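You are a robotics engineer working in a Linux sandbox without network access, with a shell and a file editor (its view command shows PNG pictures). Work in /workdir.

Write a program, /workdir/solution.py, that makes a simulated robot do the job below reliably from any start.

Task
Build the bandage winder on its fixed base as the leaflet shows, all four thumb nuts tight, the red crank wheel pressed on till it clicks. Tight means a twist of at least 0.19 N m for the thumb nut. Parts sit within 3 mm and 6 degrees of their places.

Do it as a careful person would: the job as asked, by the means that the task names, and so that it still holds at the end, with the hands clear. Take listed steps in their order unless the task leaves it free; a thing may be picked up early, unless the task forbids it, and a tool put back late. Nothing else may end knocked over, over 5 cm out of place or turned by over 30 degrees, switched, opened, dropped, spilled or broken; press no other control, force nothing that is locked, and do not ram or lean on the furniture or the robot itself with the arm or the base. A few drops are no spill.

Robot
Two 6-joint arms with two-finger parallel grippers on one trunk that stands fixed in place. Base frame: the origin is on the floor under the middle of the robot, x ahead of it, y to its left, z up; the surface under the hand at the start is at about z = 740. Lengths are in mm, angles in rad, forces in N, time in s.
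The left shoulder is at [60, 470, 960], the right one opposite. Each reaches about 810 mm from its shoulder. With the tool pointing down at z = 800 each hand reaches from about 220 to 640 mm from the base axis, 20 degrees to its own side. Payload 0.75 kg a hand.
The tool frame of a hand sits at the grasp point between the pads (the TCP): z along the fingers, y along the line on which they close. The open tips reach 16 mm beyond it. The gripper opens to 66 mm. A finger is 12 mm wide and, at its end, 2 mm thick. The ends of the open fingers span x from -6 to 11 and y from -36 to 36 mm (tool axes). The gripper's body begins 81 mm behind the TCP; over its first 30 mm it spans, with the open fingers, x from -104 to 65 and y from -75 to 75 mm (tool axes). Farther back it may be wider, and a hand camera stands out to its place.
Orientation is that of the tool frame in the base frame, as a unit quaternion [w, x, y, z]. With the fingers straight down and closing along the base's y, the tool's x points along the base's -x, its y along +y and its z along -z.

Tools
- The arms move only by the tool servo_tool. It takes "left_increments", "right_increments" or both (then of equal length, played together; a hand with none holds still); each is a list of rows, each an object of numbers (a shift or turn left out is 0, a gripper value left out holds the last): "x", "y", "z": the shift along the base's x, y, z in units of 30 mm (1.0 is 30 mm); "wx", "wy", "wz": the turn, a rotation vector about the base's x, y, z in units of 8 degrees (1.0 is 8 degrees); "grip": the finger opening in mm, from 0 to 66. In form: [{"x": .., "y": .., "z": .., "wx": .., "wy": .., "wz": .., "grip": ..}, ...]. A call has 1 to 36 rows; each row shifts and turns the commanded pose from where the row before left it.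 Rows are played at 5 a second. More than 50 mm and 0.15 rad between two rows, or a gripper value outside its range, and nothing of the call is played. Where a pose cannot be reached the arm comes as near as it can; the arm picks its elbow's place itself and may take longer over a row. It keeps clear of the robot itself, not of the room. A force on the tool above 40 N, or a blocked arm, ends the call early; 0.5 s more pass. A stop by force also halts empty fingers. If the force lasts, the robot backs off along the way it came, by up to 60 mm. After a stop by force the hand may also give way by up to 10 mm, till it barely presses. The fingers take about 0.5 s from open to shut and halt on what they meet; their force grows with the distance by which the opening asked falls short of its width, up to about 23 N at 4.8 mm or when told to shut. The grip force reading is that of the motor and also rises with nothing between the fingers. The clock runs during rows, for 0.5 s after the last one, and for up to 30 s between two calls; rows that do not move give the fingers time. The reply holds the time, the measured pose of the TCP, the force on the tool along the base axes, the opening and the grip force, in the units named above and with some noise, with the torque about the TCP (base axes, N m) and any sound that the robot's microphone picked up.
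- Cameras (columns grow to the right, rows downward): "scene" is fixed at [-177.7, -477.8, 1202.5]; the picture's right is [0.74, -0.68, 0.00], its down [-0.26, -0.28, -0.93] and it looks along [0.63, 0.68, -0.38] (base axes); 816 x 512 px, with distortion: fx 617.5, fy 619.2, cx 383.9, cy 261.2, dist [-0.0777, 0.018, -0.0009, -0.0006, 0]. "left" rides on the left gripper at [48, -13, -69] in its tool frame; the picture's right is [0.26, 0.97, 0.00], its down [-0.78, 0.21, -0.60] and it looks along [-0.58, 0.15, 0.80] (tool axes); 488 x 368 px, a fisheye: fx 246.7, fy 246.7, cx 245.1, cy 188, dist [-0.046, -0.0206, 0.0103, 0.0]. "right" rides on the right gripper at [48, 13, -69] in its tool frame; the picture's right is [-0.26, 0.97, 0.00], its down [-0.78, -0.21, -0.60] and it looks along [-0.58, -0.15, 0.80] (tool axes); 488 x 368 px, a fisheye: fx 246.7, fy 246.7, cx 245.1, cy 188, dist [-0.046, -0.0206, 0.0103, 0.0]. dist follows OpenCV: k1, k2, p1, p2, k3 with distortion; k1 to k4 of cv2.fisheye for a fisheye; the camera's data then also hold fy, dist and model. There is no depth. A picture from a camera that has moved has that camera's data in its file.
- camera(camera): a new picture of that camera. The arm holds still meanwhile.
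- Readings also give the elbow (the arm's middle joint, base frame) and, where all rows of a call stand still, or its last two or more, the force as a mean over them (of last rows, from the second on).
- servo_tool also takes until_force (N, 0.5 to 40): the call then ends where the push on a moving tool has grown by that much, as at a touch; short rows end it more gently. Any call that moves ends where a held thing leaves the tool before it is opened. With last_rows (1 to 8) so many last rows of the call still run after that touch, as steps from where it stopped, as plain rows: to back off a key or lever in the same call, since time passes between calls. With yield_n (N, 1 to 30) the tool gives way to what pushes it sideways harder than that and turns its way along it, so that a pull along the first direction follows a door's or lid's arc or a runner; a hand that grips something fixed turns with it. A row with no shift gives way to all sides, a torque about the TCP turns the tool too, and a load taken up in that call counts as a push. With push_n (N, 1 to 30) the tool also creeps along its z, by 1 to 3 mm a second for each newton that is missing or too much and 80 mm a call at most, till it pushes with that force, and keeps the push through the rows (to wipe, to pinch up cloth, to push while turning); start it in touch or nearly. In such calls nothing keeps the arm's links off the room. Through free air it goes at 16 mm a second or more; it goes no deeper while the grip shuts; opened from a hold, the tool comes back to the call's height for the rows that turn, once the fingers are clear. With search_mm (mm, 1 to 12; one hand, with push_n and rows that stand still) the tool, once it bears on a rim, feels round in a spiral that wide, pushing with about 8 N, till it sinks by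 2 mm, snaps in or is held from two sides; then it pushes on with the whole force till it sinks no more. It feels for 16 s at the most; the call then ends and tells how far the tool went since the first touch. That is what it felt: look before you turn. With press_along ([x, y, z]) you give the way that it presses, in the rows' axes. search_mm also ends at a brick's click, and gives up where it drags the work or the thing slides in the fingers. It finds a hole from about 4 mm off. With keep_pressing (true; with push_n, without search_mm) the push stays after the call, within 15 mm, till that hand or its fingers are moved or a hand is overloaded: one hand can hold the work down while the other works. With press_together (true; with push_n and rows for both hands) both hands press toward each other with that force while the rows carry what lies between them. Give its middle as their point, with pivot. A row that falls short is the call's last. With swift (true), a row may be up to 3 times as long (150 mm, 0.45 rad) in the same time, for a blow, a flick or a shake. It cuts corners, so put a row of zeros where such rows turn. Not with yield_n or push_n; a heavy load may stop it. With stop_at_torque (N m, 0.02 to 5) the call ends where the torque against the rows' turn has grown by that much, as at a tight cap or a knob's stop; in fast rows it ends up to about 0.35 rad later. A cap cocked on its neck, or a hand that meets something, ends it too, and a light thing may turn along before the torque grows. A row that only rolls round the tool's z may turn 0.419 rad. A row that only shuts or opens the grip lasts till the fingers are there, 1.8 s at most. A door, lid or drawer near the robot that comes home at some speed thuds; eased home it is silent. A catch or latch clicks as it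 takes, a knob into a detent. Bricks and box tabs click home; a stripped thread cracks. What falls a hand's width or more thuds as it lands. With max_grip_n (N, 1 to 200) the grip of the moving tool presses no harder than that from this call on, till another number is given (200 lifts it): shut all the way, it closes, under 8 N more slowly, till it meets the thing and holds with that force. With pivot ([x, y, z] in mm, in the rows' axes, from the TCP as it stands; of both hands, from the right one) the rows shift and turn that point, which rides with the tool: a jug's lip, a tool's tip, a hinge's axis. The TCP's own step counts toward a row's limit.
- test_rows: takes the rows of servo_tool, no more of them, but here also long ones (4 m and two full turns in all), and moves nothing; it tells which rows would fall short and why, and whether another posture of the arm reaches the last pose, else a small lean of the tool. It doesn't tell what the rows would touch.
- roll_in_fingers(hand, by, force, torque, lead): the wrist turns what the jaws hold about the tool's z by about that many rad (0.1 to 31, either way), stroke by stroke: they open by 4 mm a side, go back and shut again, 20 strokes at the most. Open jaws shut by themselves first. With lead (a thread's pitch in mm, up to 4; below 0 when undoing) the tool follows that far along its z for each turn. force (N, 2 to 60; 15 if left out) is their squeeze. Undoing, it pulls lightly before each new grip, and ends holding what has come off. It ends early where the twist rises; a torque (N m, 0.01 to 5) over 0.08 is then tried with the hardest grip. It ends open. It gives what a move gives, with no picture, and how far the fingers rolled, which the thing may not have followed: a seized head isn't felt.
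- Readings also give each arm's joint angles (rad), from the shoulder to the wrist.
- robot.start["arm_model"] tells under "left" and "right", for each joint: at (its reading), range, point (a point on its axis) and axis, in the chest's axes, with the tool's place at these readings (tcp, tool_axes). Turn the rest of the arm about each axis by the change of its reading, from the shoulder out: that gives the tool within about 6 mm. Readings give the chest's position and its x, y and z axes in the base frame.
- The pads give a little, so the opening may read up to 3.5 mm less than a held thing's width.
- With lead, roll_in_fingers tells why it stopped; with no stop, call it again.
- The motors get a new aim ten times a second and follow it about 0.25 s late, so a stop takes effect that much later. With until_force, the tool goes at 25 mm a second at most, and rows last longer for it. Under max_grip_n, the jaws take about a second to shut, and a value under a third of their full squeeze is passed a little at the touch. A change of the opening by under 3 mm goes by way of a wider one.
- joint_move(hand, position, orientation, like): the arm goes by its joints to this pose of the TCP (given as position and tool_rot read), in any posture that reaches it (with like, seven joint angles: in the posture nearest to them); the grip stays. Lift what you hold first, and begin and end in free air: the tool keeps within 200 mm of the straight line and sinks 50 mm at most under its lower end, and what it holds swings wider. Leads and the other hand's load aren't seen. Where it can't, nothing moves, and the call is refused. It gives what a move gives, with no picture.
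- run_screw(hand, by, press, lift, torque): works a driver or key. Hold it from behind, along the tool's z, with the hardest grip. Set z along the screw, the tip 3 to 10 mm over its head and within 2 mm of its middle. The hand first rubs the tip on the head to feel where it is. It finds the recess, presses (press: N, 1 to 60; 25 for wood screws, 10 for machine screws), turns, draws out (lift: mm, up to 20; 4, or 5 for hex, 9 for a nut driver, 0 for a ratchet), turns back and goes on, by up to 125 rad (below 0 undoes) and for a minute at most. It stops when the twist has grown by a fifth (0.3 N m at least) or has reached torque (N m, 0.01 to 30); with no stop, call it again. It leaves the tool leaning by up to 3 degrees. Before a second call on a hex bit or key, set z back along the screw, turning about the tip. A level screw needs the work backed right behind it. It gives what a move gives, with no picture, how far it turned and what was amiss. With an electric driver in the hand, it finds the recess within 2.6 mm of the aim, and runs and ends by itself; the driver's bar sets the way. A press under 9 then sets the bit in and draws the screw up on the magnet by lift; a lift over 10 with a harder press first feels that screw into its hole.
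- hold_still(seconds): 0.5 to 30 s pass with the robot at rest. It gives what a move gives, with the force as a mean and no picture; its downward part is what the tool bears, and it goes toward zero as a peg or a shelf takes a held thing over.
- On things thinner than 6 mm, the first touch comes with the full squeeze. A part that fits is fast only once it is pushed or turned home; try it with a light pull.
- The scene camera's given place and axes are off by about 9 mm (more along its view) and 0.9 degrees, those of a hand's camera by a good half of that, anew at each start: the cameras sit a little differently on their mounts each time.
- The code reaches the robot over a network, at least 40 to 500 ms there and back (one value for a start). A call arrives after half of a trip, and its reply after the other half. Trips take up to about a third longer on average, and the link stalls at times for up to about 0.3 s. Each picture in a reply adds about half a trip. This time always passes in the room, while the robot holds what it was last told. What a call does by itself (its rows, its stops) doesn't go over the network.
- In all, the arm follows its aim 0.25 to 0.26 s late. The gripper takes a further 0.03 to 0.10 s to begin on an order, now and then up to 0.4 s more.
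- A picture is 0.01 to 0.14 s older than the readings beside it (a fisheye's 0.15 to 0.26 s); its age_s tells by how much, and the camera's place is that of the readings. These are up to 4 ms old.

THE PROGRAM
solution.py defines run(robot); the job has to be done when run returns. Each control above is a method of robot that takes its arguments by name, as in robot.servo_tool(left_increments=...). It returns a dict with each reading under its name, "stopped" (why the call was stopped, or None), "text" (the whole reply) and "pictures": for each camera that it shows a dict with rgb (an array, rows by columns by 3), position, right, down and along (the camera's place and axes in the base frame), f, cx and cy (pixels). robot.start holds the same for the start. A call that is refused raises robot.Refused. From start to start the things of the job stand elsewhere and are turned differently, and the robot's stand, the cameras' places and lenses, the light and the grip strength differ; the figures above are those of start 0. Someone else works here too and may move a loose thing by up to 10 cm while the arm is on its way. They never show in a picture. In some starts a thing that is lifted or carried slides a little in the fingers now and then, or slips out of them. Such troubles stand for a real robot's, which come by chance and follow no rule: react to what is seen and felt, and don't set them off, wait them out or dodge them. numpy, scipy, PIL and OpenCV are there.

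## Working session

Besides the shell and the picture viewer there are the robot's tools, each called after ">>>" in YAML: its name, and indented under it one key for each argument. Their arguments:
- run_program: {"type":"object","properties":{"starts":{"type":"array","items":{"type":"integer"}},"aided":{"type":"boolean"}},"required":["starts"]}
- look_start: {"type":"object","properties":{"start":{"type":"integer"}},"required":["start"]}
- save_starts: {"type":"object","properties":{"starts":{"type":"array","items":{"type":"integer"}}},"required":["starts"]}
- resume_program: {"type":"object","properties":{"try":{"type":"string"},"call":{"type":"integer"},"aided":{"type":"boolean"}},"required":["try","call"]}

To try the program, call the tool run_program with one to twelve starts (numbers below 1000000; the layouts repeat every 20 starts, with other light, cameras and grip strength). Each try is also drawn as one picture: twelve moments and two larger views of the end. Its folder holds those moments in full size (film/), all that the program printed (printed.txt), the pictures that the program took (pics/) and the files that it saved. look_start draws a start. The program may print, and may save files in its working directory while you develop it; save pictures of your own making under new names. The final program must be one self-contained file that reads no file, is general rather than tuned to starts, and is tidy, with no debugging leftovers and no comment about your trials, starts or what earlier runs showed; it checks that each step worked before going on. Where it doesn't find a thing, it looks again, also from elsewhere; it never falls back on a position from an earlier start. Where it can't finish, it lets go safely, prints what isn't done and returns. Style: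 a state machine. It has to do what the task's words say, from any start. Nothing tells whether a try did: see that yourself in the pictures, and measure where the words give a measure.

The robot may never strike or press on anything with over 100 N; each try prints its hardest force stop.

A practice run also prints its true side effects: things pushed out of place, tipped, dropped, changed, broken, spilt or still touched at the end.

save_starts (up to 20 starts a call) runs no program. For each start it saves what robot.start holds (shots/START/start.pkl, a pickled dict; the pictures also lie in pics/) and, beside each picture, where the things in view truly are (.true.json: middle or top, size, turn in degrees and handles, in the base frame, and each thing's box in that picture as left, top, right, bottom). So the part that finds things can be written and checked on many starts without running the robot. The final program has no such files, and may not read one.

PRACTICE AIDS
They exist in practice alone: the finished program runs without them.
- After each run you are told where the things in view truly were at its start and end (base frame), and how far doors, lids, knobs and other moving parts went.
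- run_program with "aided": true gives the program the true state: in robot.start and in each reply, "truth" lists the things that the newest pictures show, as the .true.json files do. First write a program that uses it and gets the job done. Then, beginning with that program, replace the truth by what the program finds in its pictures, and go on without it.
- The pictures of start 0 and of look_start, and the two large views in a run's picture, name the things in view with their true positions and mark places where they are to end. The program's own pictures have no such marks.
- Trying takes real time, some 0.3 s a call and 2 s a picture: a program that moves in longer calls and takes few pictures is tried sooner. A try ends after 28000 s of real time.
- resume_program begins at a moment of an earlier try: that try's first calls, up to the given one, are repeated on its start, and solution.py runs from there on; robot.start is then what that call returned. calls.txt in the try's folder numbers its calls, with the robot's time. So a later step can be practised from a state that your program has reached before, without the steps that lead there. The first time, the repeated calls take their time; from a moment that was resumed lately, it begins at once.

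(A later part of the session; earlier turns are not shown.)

```bash
cd /workdir; ls; wc -l src/*.py dev/*.py; cat src/a_geometry.py src/b_models.py
```

```text
__pycache__
dev
pics
runs
shots
solution.py
src
src_old
start0
tmp
  276 src/a_geometry.py
   82 src/b_models.py
  260 src/c_vision.py
  227 src/d_arm.py
  216 src/e_world.py
   26 dev/cam.py
   11 dev/crop.py
   11 dev/e1.py
   36 dev/e2.py
   29 dev/e3.py
   36 dev/harness.py
   31 dev/lib0.py
   22 dev/lib1.py
   10 dev/mont.py
   44 dev/shapes.py
   41 dev/tools.py
   17 dev/x1.py
 1375 total
"""Builds the bandage winder on its fixed base with two soft arms and their hand cameras.

Lengths are in mm.  A pose is a 4 x 4 matrix.  The motors' readings miss the true hand by several
degrees, so every step is steered by fitting solid models of the parts to the hand pictures.
"""
import functools
import itertools
from collections import namedtuple

import cv2
import numpy as np
from scipy.ndimage import find_objects
from scipy.spatial import ConvexHull
from scipy.spatial.transform import Rotation

# ---------------------------------------------------------------------------------------------
# Poses
# ---------------------------------------------------------------------------------------------
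DEG = np.pi / 180


def pose(position=(0, 0, 0), rotation=None):
    T = np.eye(4)
    T[:3, 3] = position
    if rotation is not None:
        T[:3, :3] = rotation
    return T


def shift(x=0.0, y=0.0, z=0.0):
    return pose((x, y, z))


def rotation(vector):
    return cv2.Rodrigues(np.asarray(vector, float))[0]


def rotation_vector(R):
    return Rotation.from_matrix(R[:3, :3]).as_rotvec()


def spin(axis, angles):
    """The turn about an axis by an angle in rad, or one turn for each of many angles."""
    i, j = (("xyz".index(axis) + k) % 3 for k in (1, 2))
    T = np.tile(np.eye(4), np.shape(angles) + (1, 1))
    T[..., i, i] = T[..., j, j] = np.cos(angles)
    T[..., j, i], T[..., i, j] = np.sin(angles), -np.sin(angles)
    return T


def turn(axis, degrees):
    return spin(axis, np.asarray(degrees) * DEG)


def twist(x):
    """The pose of a small motion: a shift x[:3] and a rotation vector x[3:]."""
    return pose(x[:3], rotation(x[3:6]))


def adjoint(T):
    """Takes a twist in the frame T to the outer frame."""
    R, (x, y, z) = T[:3, :3], T[:3, 3]
    return np.block([[R, np.array([[0, -z, y], [z, 0, -x], [-y, x, 0]]) @ R], [np.zeros((3, 3)), R]])


def inv(T):
    return np.linalg.inv(T)


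def apply(T, points):
    """Points moved by a pose, or by each of many poses."""
    return np.asarray(points, float) @ np.swapaxes(T[..., :3, :3], -1, -2) + (T[:3, 3] if T.ndim == 2 else T[:, None, :3, 3])


def gap(A, B):
    """What takes A to B: the shift of the origin and the rotation vector, both in outer axes."""
    return np.r_[B[:3, 3] - A[:3, 3], rotation_vector(B[:3, :3] @ A[:3, :3].T)]


def moved(T, step):
    """The inverse of gap: moved(A, gap(A, B)) is B."""
    return pose(T[:3, 3] + step[:3], rotation(step[3:]) @ T[:3, :3])


def heading(T):
    return np.arctan2(T[1, 0], T[0, 0]) / DEG


def flat(x, y, z, yaw=0.0):
    return shift(x, y, z) @ turn("z", yaw)


def norm(v):
    return float(np.linalg.norm(v))


def wrap(degrees, period=360.0):
    return (degrees + period / 2) % period - period / 2


def ramp(x, low, high):
    """0 at low, 1 at high."""
    return np.clip((x - low) / (high - low), 0, 1)


def sigmas(mm, degrees):
    """Standard deviations of a twist."""
    return np.r_[np.ones(3) * mm, np.ones(3) * np.asarray(degrees) * DEG]


def on_table(mm, degrees):
    return sigmas((mm, mm, 0), (0, 0, degrees))


DOWN = turn("y", 180)       # the tool pointing down, its camera toward the robot


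# ---------------------------------------------------------------------------------------------
# Solid models: unions of convex solids, each of one material
# ---------------------------------------------------------------------------------------------
MATERIALS = ("other", "brown", "label", "steel", "blue", "wood", "brass", "cream", "red", "black",
             "finger", "hole")
MATERIAL = {name: i for i, name in enumerate(MATERIALS)}


class Solid:
    def __init__(self, points, material):
        self.points = np.asarray(points, float)
        self.material = MATERIAL[material]
        hull = ConvexHull(self.points)
        self.planes = hull.equations[np.unique(hull.equations.round(5) + 0.0, axis=0, return_index=True)[1]]
        edges, faces = [], []
        for i, (corners, neighbours) in enumerate(zip(hull.simplices, hull.neighbors)):
            for k, j in enumerate(neighbours):
                if j > i and hull.equations[i, :3] @ hull.equations[j, :3] < 0.9999:
                    edges.append(np.delete(corners, k))
                    faces.append(hull.equations[[i, j]])
        self.edges, self.faces = np.array(edges), np.array(faces)
        self.triangles = self.points[hull.simplices]

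    def skin(self, spacing):
        """Points all over the surface."""
        points = [self.points]
        for corners in self.triangles:
            n = int(np.linalg.norm(corners - np.roll(corners, 1, axis=0), axis=1).max() / spacing) + 1
            points.append(np.array([(i, j, n - i - j) for i in range(n + 1) for j in range(n + 1 - i)]) @ corners / n)
        return np.vstack(points)


def box(xs, ys, zs, material):
    return Solid(list(itertools.product(xs, ys, zs)), material)


def rod(axis, span, radius, material, at=(0, 0), sides=16):
    """A prism along an axis; at is its middle in the two other axes, radius may differ by end."""
    angles = (np.arange(sides) + 0.5) * 2 * np.pi / sides
    ring = np.c_[np.cos(angles), np.sin(angles)] * 2 / (1 + np.cos(np.pi / sides))
    ends = zip(span, np.ones(2) * radius)
    return Solid(np.vstack([np.insert(ring * r + at, "xyz".index(axis), s, axis=1) for s, r in ends]), material)


class Model:
    def __init__(self, *solids):
        self.solids = solids
        first = np.cumsum([0] + [len(s.points) for s in solids])
        self.points = np.vstack([s.points for s in solids])
        self.edges = np.vstack([s.edges + k for s, k in zip(solids, first)])
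        self.faces = np.vstack([s.faces for s in solids])
        self.edge_material = np.concatenate([[s.material] * len(s.edges) for s in solids])
        self.sharp = np.sum(self.faces[:, 0, :3] * self.faces[:, 1, :3], axis=1) < 0.6
        self.middles = np.array([s.points.mean(axis=0) for s in solids])
        self.radii = np.array([np.linalg.norm(s.points - m, axis=1).max() for s, m in zip(solids, self.middles)])
        self.middle = (self.points.min(axis=0) + self.points.max(axis=0)) / 2
        self.radius = np.linalg.norm(self.points - self.middle, axis=1).max()
        skin = np.vstack([s.skin(7) for s in solids])
        self.skin = skin[np.unique(np.rint(skin / 6), axis=0, return_index=True)[1]]

    def cast(self, origin, rays):
        """Distance, material and normal where rays from origin (model axes) first meet the model."""
        depth = np.full(len(rays), np.inf)
        material = np.zeros(len(rays), int)
        normal = np.zeros((len(rays), 3))
        to_middle = self.middles - origin
        near = np.sum(to_middle ** 2, axis=1) - (rays @ to_middle.T) ** 2 < self.radii ** 2
        for solid, chosen in zip(self.solids, near.T):
            index = np.flatnonzero(chosen)
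            if not len(index):
                continue
            slope = rays[index] @ solid.planes[:, :3].T
            t = -(solid.planes[:, :3] @ origin + solid.planes[:, 3]) / np.where(slope == 0, 1e-12, slope)
            entering = np.where(slope < 0, t, -np.inf)
            face = entering.argmax(axis=1)
            enter = entering.max(axis=1)
            hit = (enter < np.where(slope >= 0, t, np.inf).min(axis=1)) & (enter > 0) & (enter < depth[index])
            index = index[hit]
            depth[index], material[index], normal[index] = enter[hit], solid.material, solid.planes[face[hit], :3]
        return depth, material, normal


# ---------------------------------------------------------------------------------------------
# What is believed of all poses: a Kalman filter over a tree of frames
# ---------------------------------------------------------------------------------------------
class Belief:
    """Unknowns of unit scale with their covariance.  Each Frame owns six of them."""

    def __init__(self):
        self.x, self.P, self.stamp = np.zeros(0), np.zeros((0, 0)), 0

    def claim(self):
        count = len(self.x)
        self.x, self.P = np.pad(self.x, (0, 6)), np.pad(self.P, (0, 6))
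        self.P[count:, count:] = np.eye(6)
        return slice(count, count + 6)

    def set(self, x):
        self.x = x
        self.stamp += 1

    def forget(self, slots, keep=0.0):
        factor = np.ones(len(self.x))
        factor[slots] = keep
        self.P = self.P * np.outer(factor, factor) + np.diag(1 - factor ** 2)
        self.set(self.x * factor)

    def equate(self, a, b, sigma):
        """Learns that two frames are one and the same."""
        start = self.x
        for _ in range(3):
            about = adjoint(inv(shift(*a.T[:3, 3])))
            slopes = about @ (a.slopes() - b.slopes())
            gain = self.P @ slopes.T @ inv(slopes @ self.P @ slopes.T + np.diag(sigma ** 2))
            self.set(start + gain @ (gap(a.T, b.T) + slopes @ (self.x - start)))
        self.P = self.P - gain @ slopes @ self.P


class Frame:
    """A pose in a parent frame, uncertain by a twist; with a model, it is a body."""

    def __init__(self, belief, model=None):
        self.belief, self.model, self.slots = belief, model, belief.claim()
        self.put(None, np.eye(4))

    def put(self, parent, T, sigma=np.zeros(6), about=None):
        """Sets the pose anew.  The twist acts in the frame about, which is T if left out."""
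        self.parent, self.sigma, self.about = parent, sigma, T if about is None else about
        self.rest, self.stamp = inv(self.about) @ T, None
        self.belief.forget(self.slots)
        return self

    @property
    def offset(self):
        return self.belief.x[self.slots] * self.sigma

    @property
    def local(self):
        return self.about @ twist(self.offset) @ self.rest

    @property
    def T(self):
        if self.stamp != self.belief.stamp:
            self.stamp, self.kept = self.belief.stamp, self.parent.T @ self.local if self.parent else self.local
        return self.kept

    def own_slopes(self):
        return adjoint(self.T @ inv(self.rest))

    def slopes(self):
        """The twist of this frame, about the base frame's origin, for each unknown."""
        slopes = self.parent.slopes() if self.parent else np.zeros((6, len(self.belief.x)))
        slopes[:, self.slots] = self.own_slopes() * self.sigma
        return slopes

    def spread(self):
        """Standard deviations of the origin and of the turn."""
        slopes = adjoint(inv(shift(*self.T[:3, 3]))) @ self.slopes()
        return np.sqrt(np.abs(np.sum(slopes @ self.belief.P * slopes, axis=1)))


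# ---------------------------------------------------------------------------------------------
# The kit.  Origins lie in the middle of the underside; rollers and spindle have theirs on the axis.
# ---------------------------------------------------------------------------------------------
TABLE = 740.0
PLATE_HEIGHT = 18.0
STUD_PLACE, STUD_HEIGHT = 70.0, 77.5
CHEEK_HEIGHT, BAR_HEIGHT, NUT_HEIGHT = 56.0, 12.0, 16.0
ROLLER_SLOTS = ((-24.0, 24.0), (-48.0, 42.0), (0.0, 42.0))      # x and floor, in the leaflet's order
NOTCH_X, NOTCH_FLOOR = 37.0, 36.0
SPINDLE_HEIGHT, SPINDLE_TIP, SPINDLE_STOP = 49.0, -103.7, -88.0
WHEEL_THICKNESS = 19.0
RACK_NOTCHES, RACK_AXIS = (-60.0, -20.0, 20.0, 60.0), dict(roller=20.0, spindle=21.0)
BOTH = (-1, 1)


def holes(top):
    return [rod("z", (top - 1, top + 0.1), 3.35, "hole", (a * STUD_PLACE, 0), 12) for a in BOTH]


def cheek_solids():
    xs = (-82.9, -52.7, -43.3, -28.7, -19.3, -4.7, 4.7, 25.2, 48.8, 82.9)
    tops = (55.9, 41.9, 55.9, 23.9, 55.9, 41.9, 55.9, 35.9, 55.9)
    return [box((a, b), (-7.87, 7.87), (0.1, top), "blue") for a, b, top in zip(xs, xs[1:], tops)] + holes(55.9)


def bearing_solids():
    yield box((-11, 11), (-11.4, 11.4), (0.1, 8), "brass")
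    for a in BOTH:
        yield box((a * 5.5, a * 11), (-11.4, 11.4), (0.1, 19.2), "brass")
        for b in BOTH:
            yield box((a * 5.5, a * 15.9), (b * 8.5, b * 11.4), (0.1, 19.2), "brass")


def rack_solids():
    yield box((-17, 17), (-70, 70), (0, 3), "wood")
    for b in BOTH:
        ys = (b * 65.2, b * 74.8)
        yield box((-74.7, 74.7), ys, (0, 15.7), "wood")
        for x, a in itertools.product(RACK_NOTCHES, BOTH):
            yield box((x + a * 6, x + a * 11.8), ys, (15, 21.7), "wood")


def finger_solids(s):
    waist = [(15, s * 4.3, -30), (-16.7, s * 4.3, -30), (18.6, s * 20.8, -30), (-9, s * 20.8, -30)]
    root = [(26, s * 6, -38), (26, s * 40, -38), (31, s * 9, -55), (31, s * 42, -55), (-27, s * 7, -47),
            (24, s * 8, -81), (-34, s * 8, -81), (24, s * 42, -81), (-25, s * 42, -81)]
    tip = [(x, y, 16) for x in (9.3, -0.6) for y in (0, s * 1.7)]
    return Solid(tip + waist, "finger"), Solid(waist + root, "finger")


def gripper_solids(s):
    yield box((-22, 20), (-55, 55), (-95, -72), "finger")
    yield box((-27, 20), (-26, 26), (-128, -93), "finger")
    yield box((-28, 28), (-28, 28), (-215, -128), "finger")
    yield box((43, 65), (s * 6, s * 24), (-89, -67), "finger")
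    yield box((20, 45), (s * 10, s * 20), (-86, -78), "finger")
    for corners in (((-95, -94), (-105, -116), (-60, -136), (-49, -112)), ((-25, -108), (-55, -116), (-55, -134), (-25, -130))):
        yield Solid([(x, b * 22, z) for x, z in corners for b in BOTH], "finger")


PLATE = Model(box((-94.75, 94.75), (-99.75, 99.75), (0.5 - PLATE_HEIGHT, 0), "brown"),
              box((-89.2, -70.9), (-50.2, 50.2), (-1, 0.2), "label"),
              *[rod("z", (-1, 0.3), 3.85, "steel", (a * 45.4, b * 90.6), 12) for a in BOTH for b in BOTH],
              *[rod("z", (0, STUD_HEIGHT - 0.5), 2.9, "steel", (a * STUD_PLACE, b * STUD_PLACE), 12)
                for a in BOTH for b in BOTH])
FINGERS = {s: Model(*finger_solids(s)) for s in BOTH}
GRIPPER = {"left": Model(*gripper_solids(-1)), "right": Model(*gripper_solids(1))}
MODELS = dict(
    plate=PLATE,
    rack=Model(*rack_solids()),
    cheek=Model(*cheek_solids()),
    bar=Model(box((-82.9, 82.9), (-7.9, 7.9), (0.1, 11.95), "wood"), *holes(11.95)),
    bearing=Model(*bearing_solids()),
    nut=Model(rod("z", (0.1, 15.85), 12.3, "black", sides=20)),
    roller=Model(rod("y", (-60, 60), 6.9, "cream"), rod("y", (-76.9, 76.9), 3.85, "steel")),
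    spindle=Model(rod("y", (-54.5, 54.5), 7.3, "steel"), rod("y", (-84.5, 83.6), 5, "steel"),
                  *[rod("y", (a * 54.5, a * 57.5), 8.8, "steel") for a in BOTH],
                  rod("y", (-84.5, SPINDLE_STOP), 6.85, "steel"), rod("y", (SPINDLE_STOP, SPINDLE_TIP), 3.8, "steel")),
    wheel=Model(rod("z", (0.1, WHEEL_THICKNESS), 25.9, "red", sides=24),
                rod("z", (WHEEL_THICKNESS - 1, 44), 5.6, "black", (16.8, 0))))
```

```bash
cd /workdir; cat src/c_vision.py
```

```text
# ---------------------------------------------------------------------------------------------
# Pictures and the fitting of models to them
# ---------------------------------------------------------------------------------------------
def disc(radius):
    return cv2.getStructuringElement(cv2.MORPH_ELLIPSE, (2 * radius + 1,) * 2)


class Picture:
    """A fisheye picture, white-balanced on the table.  camera is the Frame that it was taken from."""

    def __init__(self, data, camera):
        self.camera = camera
        self.focal = np.array([data["f"], data["fy"]])
        self.centre = np.array([data["cx"], data["cy"]])
        self.dist = np.asarray(data["dist"], float)
        rgb = cv2.GaussianBlur(data["rgb"].astype(np.float32), (0, 0), 0.6)
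        grey = rgb.mean(axis=2)
        pale = np.ptp(rgb, axis=2) < 0.28 * rgb.max(axis=2)
        low, high = np.percentile(grey[pale & (grey > 0.4 * np.percentile(grey, 97))], [25, 75])
        self.rgb = rgb / np.median(rgb[pale & (grey >= low) & (grey <= high)], axis=0)
        rows, columns = np.indices(grey.shape)
        self.valid = np.hypot(columns - self.centre[0], rows - self.centre[1]) < 0.965 * self.focal[0]
        self.valid[:2] = self.valid[-2:] = self.valid[:, :2] = self.valid[:, -2:] = False
        self.likeness = self.classify()

    @property
    def T(self):
        return self.camera.T

    def classify(self):
        """For each material, how much each pixel looks like it (0 to 1)."""
        rgb = cv2.GaussianBlur(self.rgb, (0, 0), 0.6) + 0.03
        red, blue = np.log(rgb[..., 0] / rgb[..., 1]), np.log(rgb[..., 2] / rgb[..., 1])
        light = rgb[..., 1]
        warm = red - blue
        grey = ramp(np.hypot(red, blue), 0.28, 0.14)
        timber = ramp(warm, 0.25, 0.5) * ramp(red + 0.38 * blue, -0.03, 0.05) * ramp(red + blue, 0.45, 0.25)
        maps = dict(
            brown=timber * ramp(light, 1.0, 0.8),
            label=ramp(blue, -0.08, -0.16) * ramp(red, 0.2, 0.12) * ramp(light, 0.6, 0.8),
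            steel=ramp(warm, 0.55, 0.3) * ramp(red, -0.45, -0.25) * ramp(light, 0.15, 0.25),
            blue=ramp(warm, -0.14, -0.34) * ramp(blue, 0.04, 0.1),
            wood=timber * ramp(light, 0.35, 0.55),
            brass=ramp(blue, -0.3, -0.55) * ramp(red + 0.38 * blue, 0.06, -0.03),
            cream=ramp(light, 0.95, 1.2) * ramp(blue, -0.02, -0.07) * ramp(warm, 0.35, 0.25),
            red=ramp(red, 0.5, 0.85) * ramp(blue, -0.45, -0.25),
            black=grey * ramp(light, 0.6, 0.42),
            finger=grey * ramp(light, 0.55, 0.36))
        anything = np.ones_like(light)
        return np.stack([maps.get(name, anything) for name in MATERIALS]).astype(np.float32)

    def like(self, material):
        return self.likeness[MATERIAL[material]]

    def distort(self, angle):
        return angle * (1 + np.polyval(np.r_[self.dist[::-1], 0], angle ** 2))

    def project(self, points):
        """Pixels of points given in the camera's axes."""
        radius = np.hypot(points[:, 0], points[:, 1]) + 1e-9
        angle = np.minimum(np.arctan2(radius, points[:, 2]), 1.4)
        return self.centre + self.focal * points[:, :2] * (self.distort(angle) / radius)[:, None]

    def pixels(self, points):
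        return self.project(apply(inv(self.T), np.atleast_2d(points)))

    def rays(self, pixels):
        """Unit directions, in the base frame, of pixels."""
        xy = (np.atleast_2d(pixels) - self.centre) / self.focal
        radius = np.hypot(xy[:, 0], xy[:, 1]) + 1e-9
        angle = radius.copy()
        for _ in range(5):
            angle *= radius / self.distort(angle)
        return np.c_[xy * (np.sin(angle) / radius)[:, None], np.cos(angle)] @ self.T[:3, :3].T

    def on_level(self, pixels, z):
        rays = self.rays(pixels)
        return self.T[:3, 3] + rays * ((z - self.T[2, 3]) / np.minimum(rays[:, 2], -0.02))[:, None]

    def read(self, image, pixels, mode=cv2.INTER_LINEAR):
        """Values of an image at an array of pixels (rows x columns x 2)."""
        return cv2.remap(image, pixels.astype(np.float32), None, mode)

    def inside(self, pixels):
        column = np.clip(np.rint(pixels[..., 0]).astype(int), 0, self.valid.shape[1] - 1)
        row = np.clip(np.rint(pixels[..., 1]).astype(int), 0, self.valid.shape[0] - 1)
        return self.valid[row, column]

    def render(self, bodies, pixels):
        """Distance, body number, material and normal of what the models show at pixels."""
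        rays = self.rays(pixels)
        depth, owner = np.full(len(rays), np.inf), np.full(len(rays), -1)
        material, normal = np.zeros(len(rays), int), np.zeros((len(rays), 3))
        for number, body in enumerate(bodies):
            R, to_middle = body.T[:3, :3], apply(body.T, body.model.middle) - self.T[:3, 3]
            if not np.any(to_middle @ to_middle - (rays @ to_middle) ** 2 < body.model.radius ** 2):
                continue
            d, m, n = body.model.cast(apply(inv(body.T), self.T[:3, 3]), rays @ R)
            front = d < depth
            depth[front], owner[front], material[front], normal[front] = d[front], number, m[front], n[front] @ R.T
        return depth, owner, material, normal

    def cover(self, bodies, margin):
        """The pixels that bodies take up, widened by margin pixels."""
        mask = np.zeros(self.valid.shape, np.uint8)
        for body in bodies:
            for solid in body.model.solids:
                ends = solid.points[solid.edges]
                points = apply(inv(self.T) @ body.T, np.vstack([solid.points, ends.mean(axis=1)]))
                if points[:, 2].max() > 0:
                    cv2.fillConvexPoly(mask, cv2.convexHull(np.rint(self.project(points)).astype(np.int32)), 1)
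        return cv2.dilate(mask, disc(margin)) > 0


class Outline:
    """Points along the visible edges of a body in a picture, and where the picture has them."""

    def __init__(self, picture, body, others, spacing=4.0):
        self.picture, self.body = picture, body
        model, to_camera = body.model, inv(picture.T) @ body.T
        facing = model.faces @ np.r_[inv(to_camera)[:3, 3], 1] > 0
        shown = np.flatnonzero((facing[:, 0] != facing[:, 1]) | (facing[:, 0] & model.sharp))
        corners = picture.project(apply(to_camera, model.points))
        lengths = np.linalg.norm(np.diff(corners[model.edges[shown]], axis=1)[:, 0], axis=1)
        counts = np.where(lengths > 1, np.maximum(np.rint(lengths / spacing), 1), 0).astype(int)
        edge = np.repeat(shown, counts)
        along = (np.arange(len(edge)) - np.repeat(np.cumsum(counts) - counts, counts) + 0.5) / np.repeat(counts, counts)
        a, b = model.points[model.edges[edge, 0]], model.points[model.edges[edge, 1]]
        points = a + (b - a) * along[:, None]
        seen = apply(to_camera, points)
        pixels = picture.project(seen)
        tangent = picture.project(apply(to_camera, points + (b - a) * 1e-3)) - pixels
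        normals = tangent[:, ::-1] * [1, -1] / (np.linalg.norm(tangent, axis=1)[:, None] + 1e-12)
        distance = np.linalg.norm(seen, axis=1)

        sides = np.vstack([pixels - 0.7 * normals, pixels + 0.7 * normals]).reshape(-1, 2)
        rendered = picture.render([body] + [other for other in others if other is not body], sides)
        depth, owner, material, normal = (np.stack(np.split(values, 2)) for values in rendered)
        own = (owner == 0) & (np.abs(depth - distance) < 4 + 0.03 * distance) & (material == model.edge_material[edge])
        hidden = np.any((owner != 0) & (depth < distance - 3), axis=0)
        differs = (material[0] != material[1]) | (np.sum(normal[0] * normal[1], axis=1) < 0.6)
        differs &= np.any(material != MATERIAL["finger"], axis=0)
        keep = own.any(axis=0) & ~hidden & differs & picture.inside(pixels) & (seen[:, 2] > 5)
        self.points, self.pixels, self.normals = points[keep], pixels[keep], normals[keep]
        self.edge, self.along, self.sides = edge[keep], along[keep], material[:, keep]
        self.target, self.weight = self.pixels, np.zeros(keep.sum())

    def search(self, reach):
        """Looks up to reach pixels across each edge for the step between its two materials."""
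        picture, count = self.picture, len(self.points)
        if not count:
            return self
        offsets = np.arange(-2 * int(reach) - 5, 2 * int(reach) + 6) / 2
        line = self.pixels[:, None] + offsets[None, :, None] * self.normals[:, None]
        tangent = (self.normals[:, ::-1] * [1, -1])[:, None]
        colours = sum(picture.read(picture.rgb, line + k * tangent) for k in (-1, 0, 1)) / 3
        slope = np.zeros(line.shape[:2])
        slope[:, 1:-1] = np.linalg.norm(colours[:, 2:] - colours[:, :-2], axis=2)
        likeness = {m: picture.read(picture.likeness[m], line) for m in np.unique(self.sides)}
        looks = np.array([[likeness[m][i] for i, m in enumerate(side)] for side in self.sides])
        vague = np.isin(self.sides, [MATERIAL["other"], MATERIAL["hole"]])[:, :, None]
        looks = np.where(vague, 1 - 0.85 * looks[::-1], looks)
        agreement = looks[0][:, :-10] * looks[1][:, 10:]
        middle = slope[:, 5:-5]
        peak = (middle >= slope[:, 4:-6]) & (middle >= slope[:, 6:-4])
        valid = picture.inside(line)
        score = peak * agreement * np.minimum(middle, 0.25) * valid[:, :-10] * valid[:, 10:]
        best = np.argmax(score * np.exp(-0.7 * (offsets[5:-5] / reach) ** 2), axis=1)
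        rows = np.arange(count)
        before, at, after = (slope[rows, best + 5 + k] for k in (-1, 0, 1))
        fine = 0.25 * (after - before) / np.maximum(2 * at - before - after, 1e-6)
        self.target = self.pixels + (offsets[best + 5] + np.clip(fine, -0.25, 0.25))[:, None] * self.normals
        crease = self.sides[0] == self.sides[1]
        self.weight = ramp(score[rows, best], 0.008, 0.05) * np.where(crease, 0.6 * (reach < 5), 1.0)
        return self

    def misses(self):
        """Pixels by which the edge points miss what was found, for the poses as they are now."""
        pixels = self.picture.project(apply(inv(self.picture.T) @ self.body.T, self.points))
        return np.sum((pixels - self.target) * self.normals, axis=1)

    def slopes(self):
        """How the misses change with a twist of the body in its own frame."""
        to_camera = inv(self.picture.T) @ self.body.T
        seen = apply(to_camera, self.points)
        pixels = self.picture.project(seen)
        by_shift = np.array([np.sum((self.picture.project(seen + 0.01 * axis) - pixels) * self.normals, axis=1)
                             for axis in to_camera[:3, :3].T]).T / 0.01
        return np.c_[by_shift, np.cross(self.points, by_shift)]

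    def chain(self):
        """That twist for each unknown of the belief."""
        return adjoint(inv(self.body.T)) @ (self.body.slopes() - self.picture.camera.slopes())

    def doubt(self):
        """Pixels by which the edges may lie off where they are believed to be."""
        if not len(self.points):
            return 0.0
        slopes, chain = self.slopes(), self.chain()
        return float(np.sqrt(np.mean(np.sum(slopes @ (chain @ self.body.belief.P @ chain.T) * slopes, axis=1))))

    @property
    def hits(self):
        return int(np.sum((self.weight > 0.3) & (np.abs(self.misses()) < 1.2)))

    @property
    def share(self):
        return self.hits / max(len(self.points), 1)


class Fit:
    """Changes the belief till the outlines of bodies lie on the edges in a picture.

    It has to be closed with keep() or undo().
    """

    EDGE_SIGMA = 1.5
    MODEL_SIGMA = sigmas(0.15, 0.1)

    def __init__(self, picture, bodies, hiding, widest=24):
        self.belief = belief = picture.camera.belief
        self.start, self.prior = belief.x, inv(belief.P)
        self.information = self.prior
        outlines = [Outline(picture, body, hiding) for body in bodies]
        reaches = {o.body: np.clip(3 * o.doubt(), 4, widest) for o in outlines if len(o.points) > 5}
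        outlines = [o for o in outlines if o.body in reaches]
        while outlines:
            for outline in outlines:
                outline.search(round(reaches[outline.body]))
            chains = [outline.chain() for outline in outlines]
            for part in (2, 3, 5):
                self.step(outlines, chains, [max(reaches[o.body] / part, 0.5) for o in outlines])
            if max(reaches.values()) <= 2:
                break
            reaches = {body: max(0.6 * reach, 2) for body, reach in reaches.items()}
            outlines = [Outline(picture, body, hiding) for body in reaches]
        self.outlines = {outline.body: outline for outline in outlines}
        self.hits = {body: 0 for body in bodies} | {o.body: o.hits for o in outlines}
        self.counts = {body: 0 for body in bodies} | {o.body: len(o.points) for o in outlines}
        self.shares = {body: self.hits[body] / max(self.counts[body], 1) for body in bodies}

    def step(self, outlines, chains, scales):
        self.information, pull = self.prior.copy(), self.prior @ (self.belief.x - self.start)
        for outline, chain, scale in zip(outlines, chains, scales):
            misses, slopes = outline.misses(), outline.slopes()
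            weight = outline.weight / (1 + (misses / scale) ** 2) ** 2 / max(self.EDGE_SIGMA, scale) ** 2
            own = slopes.T @ (slopes * weight[:, None])
            trust = inv(np.eye(6) + own * self.MODEL_SIGMA ** 2)
            self.information += chain.T @ (trust @ own) @ chain
            pull += chain.T @ (trust @ (slopes.T @ (weight * misses)))
        self.belief.set(self.belief.x - np.linalg.solve(self.information, pull))

    def keep(self):
        P = inv(self.information)
        self.belief.P = (P + P.T) / 2

    def undo(self):
        self.belief.set(self.start)
```

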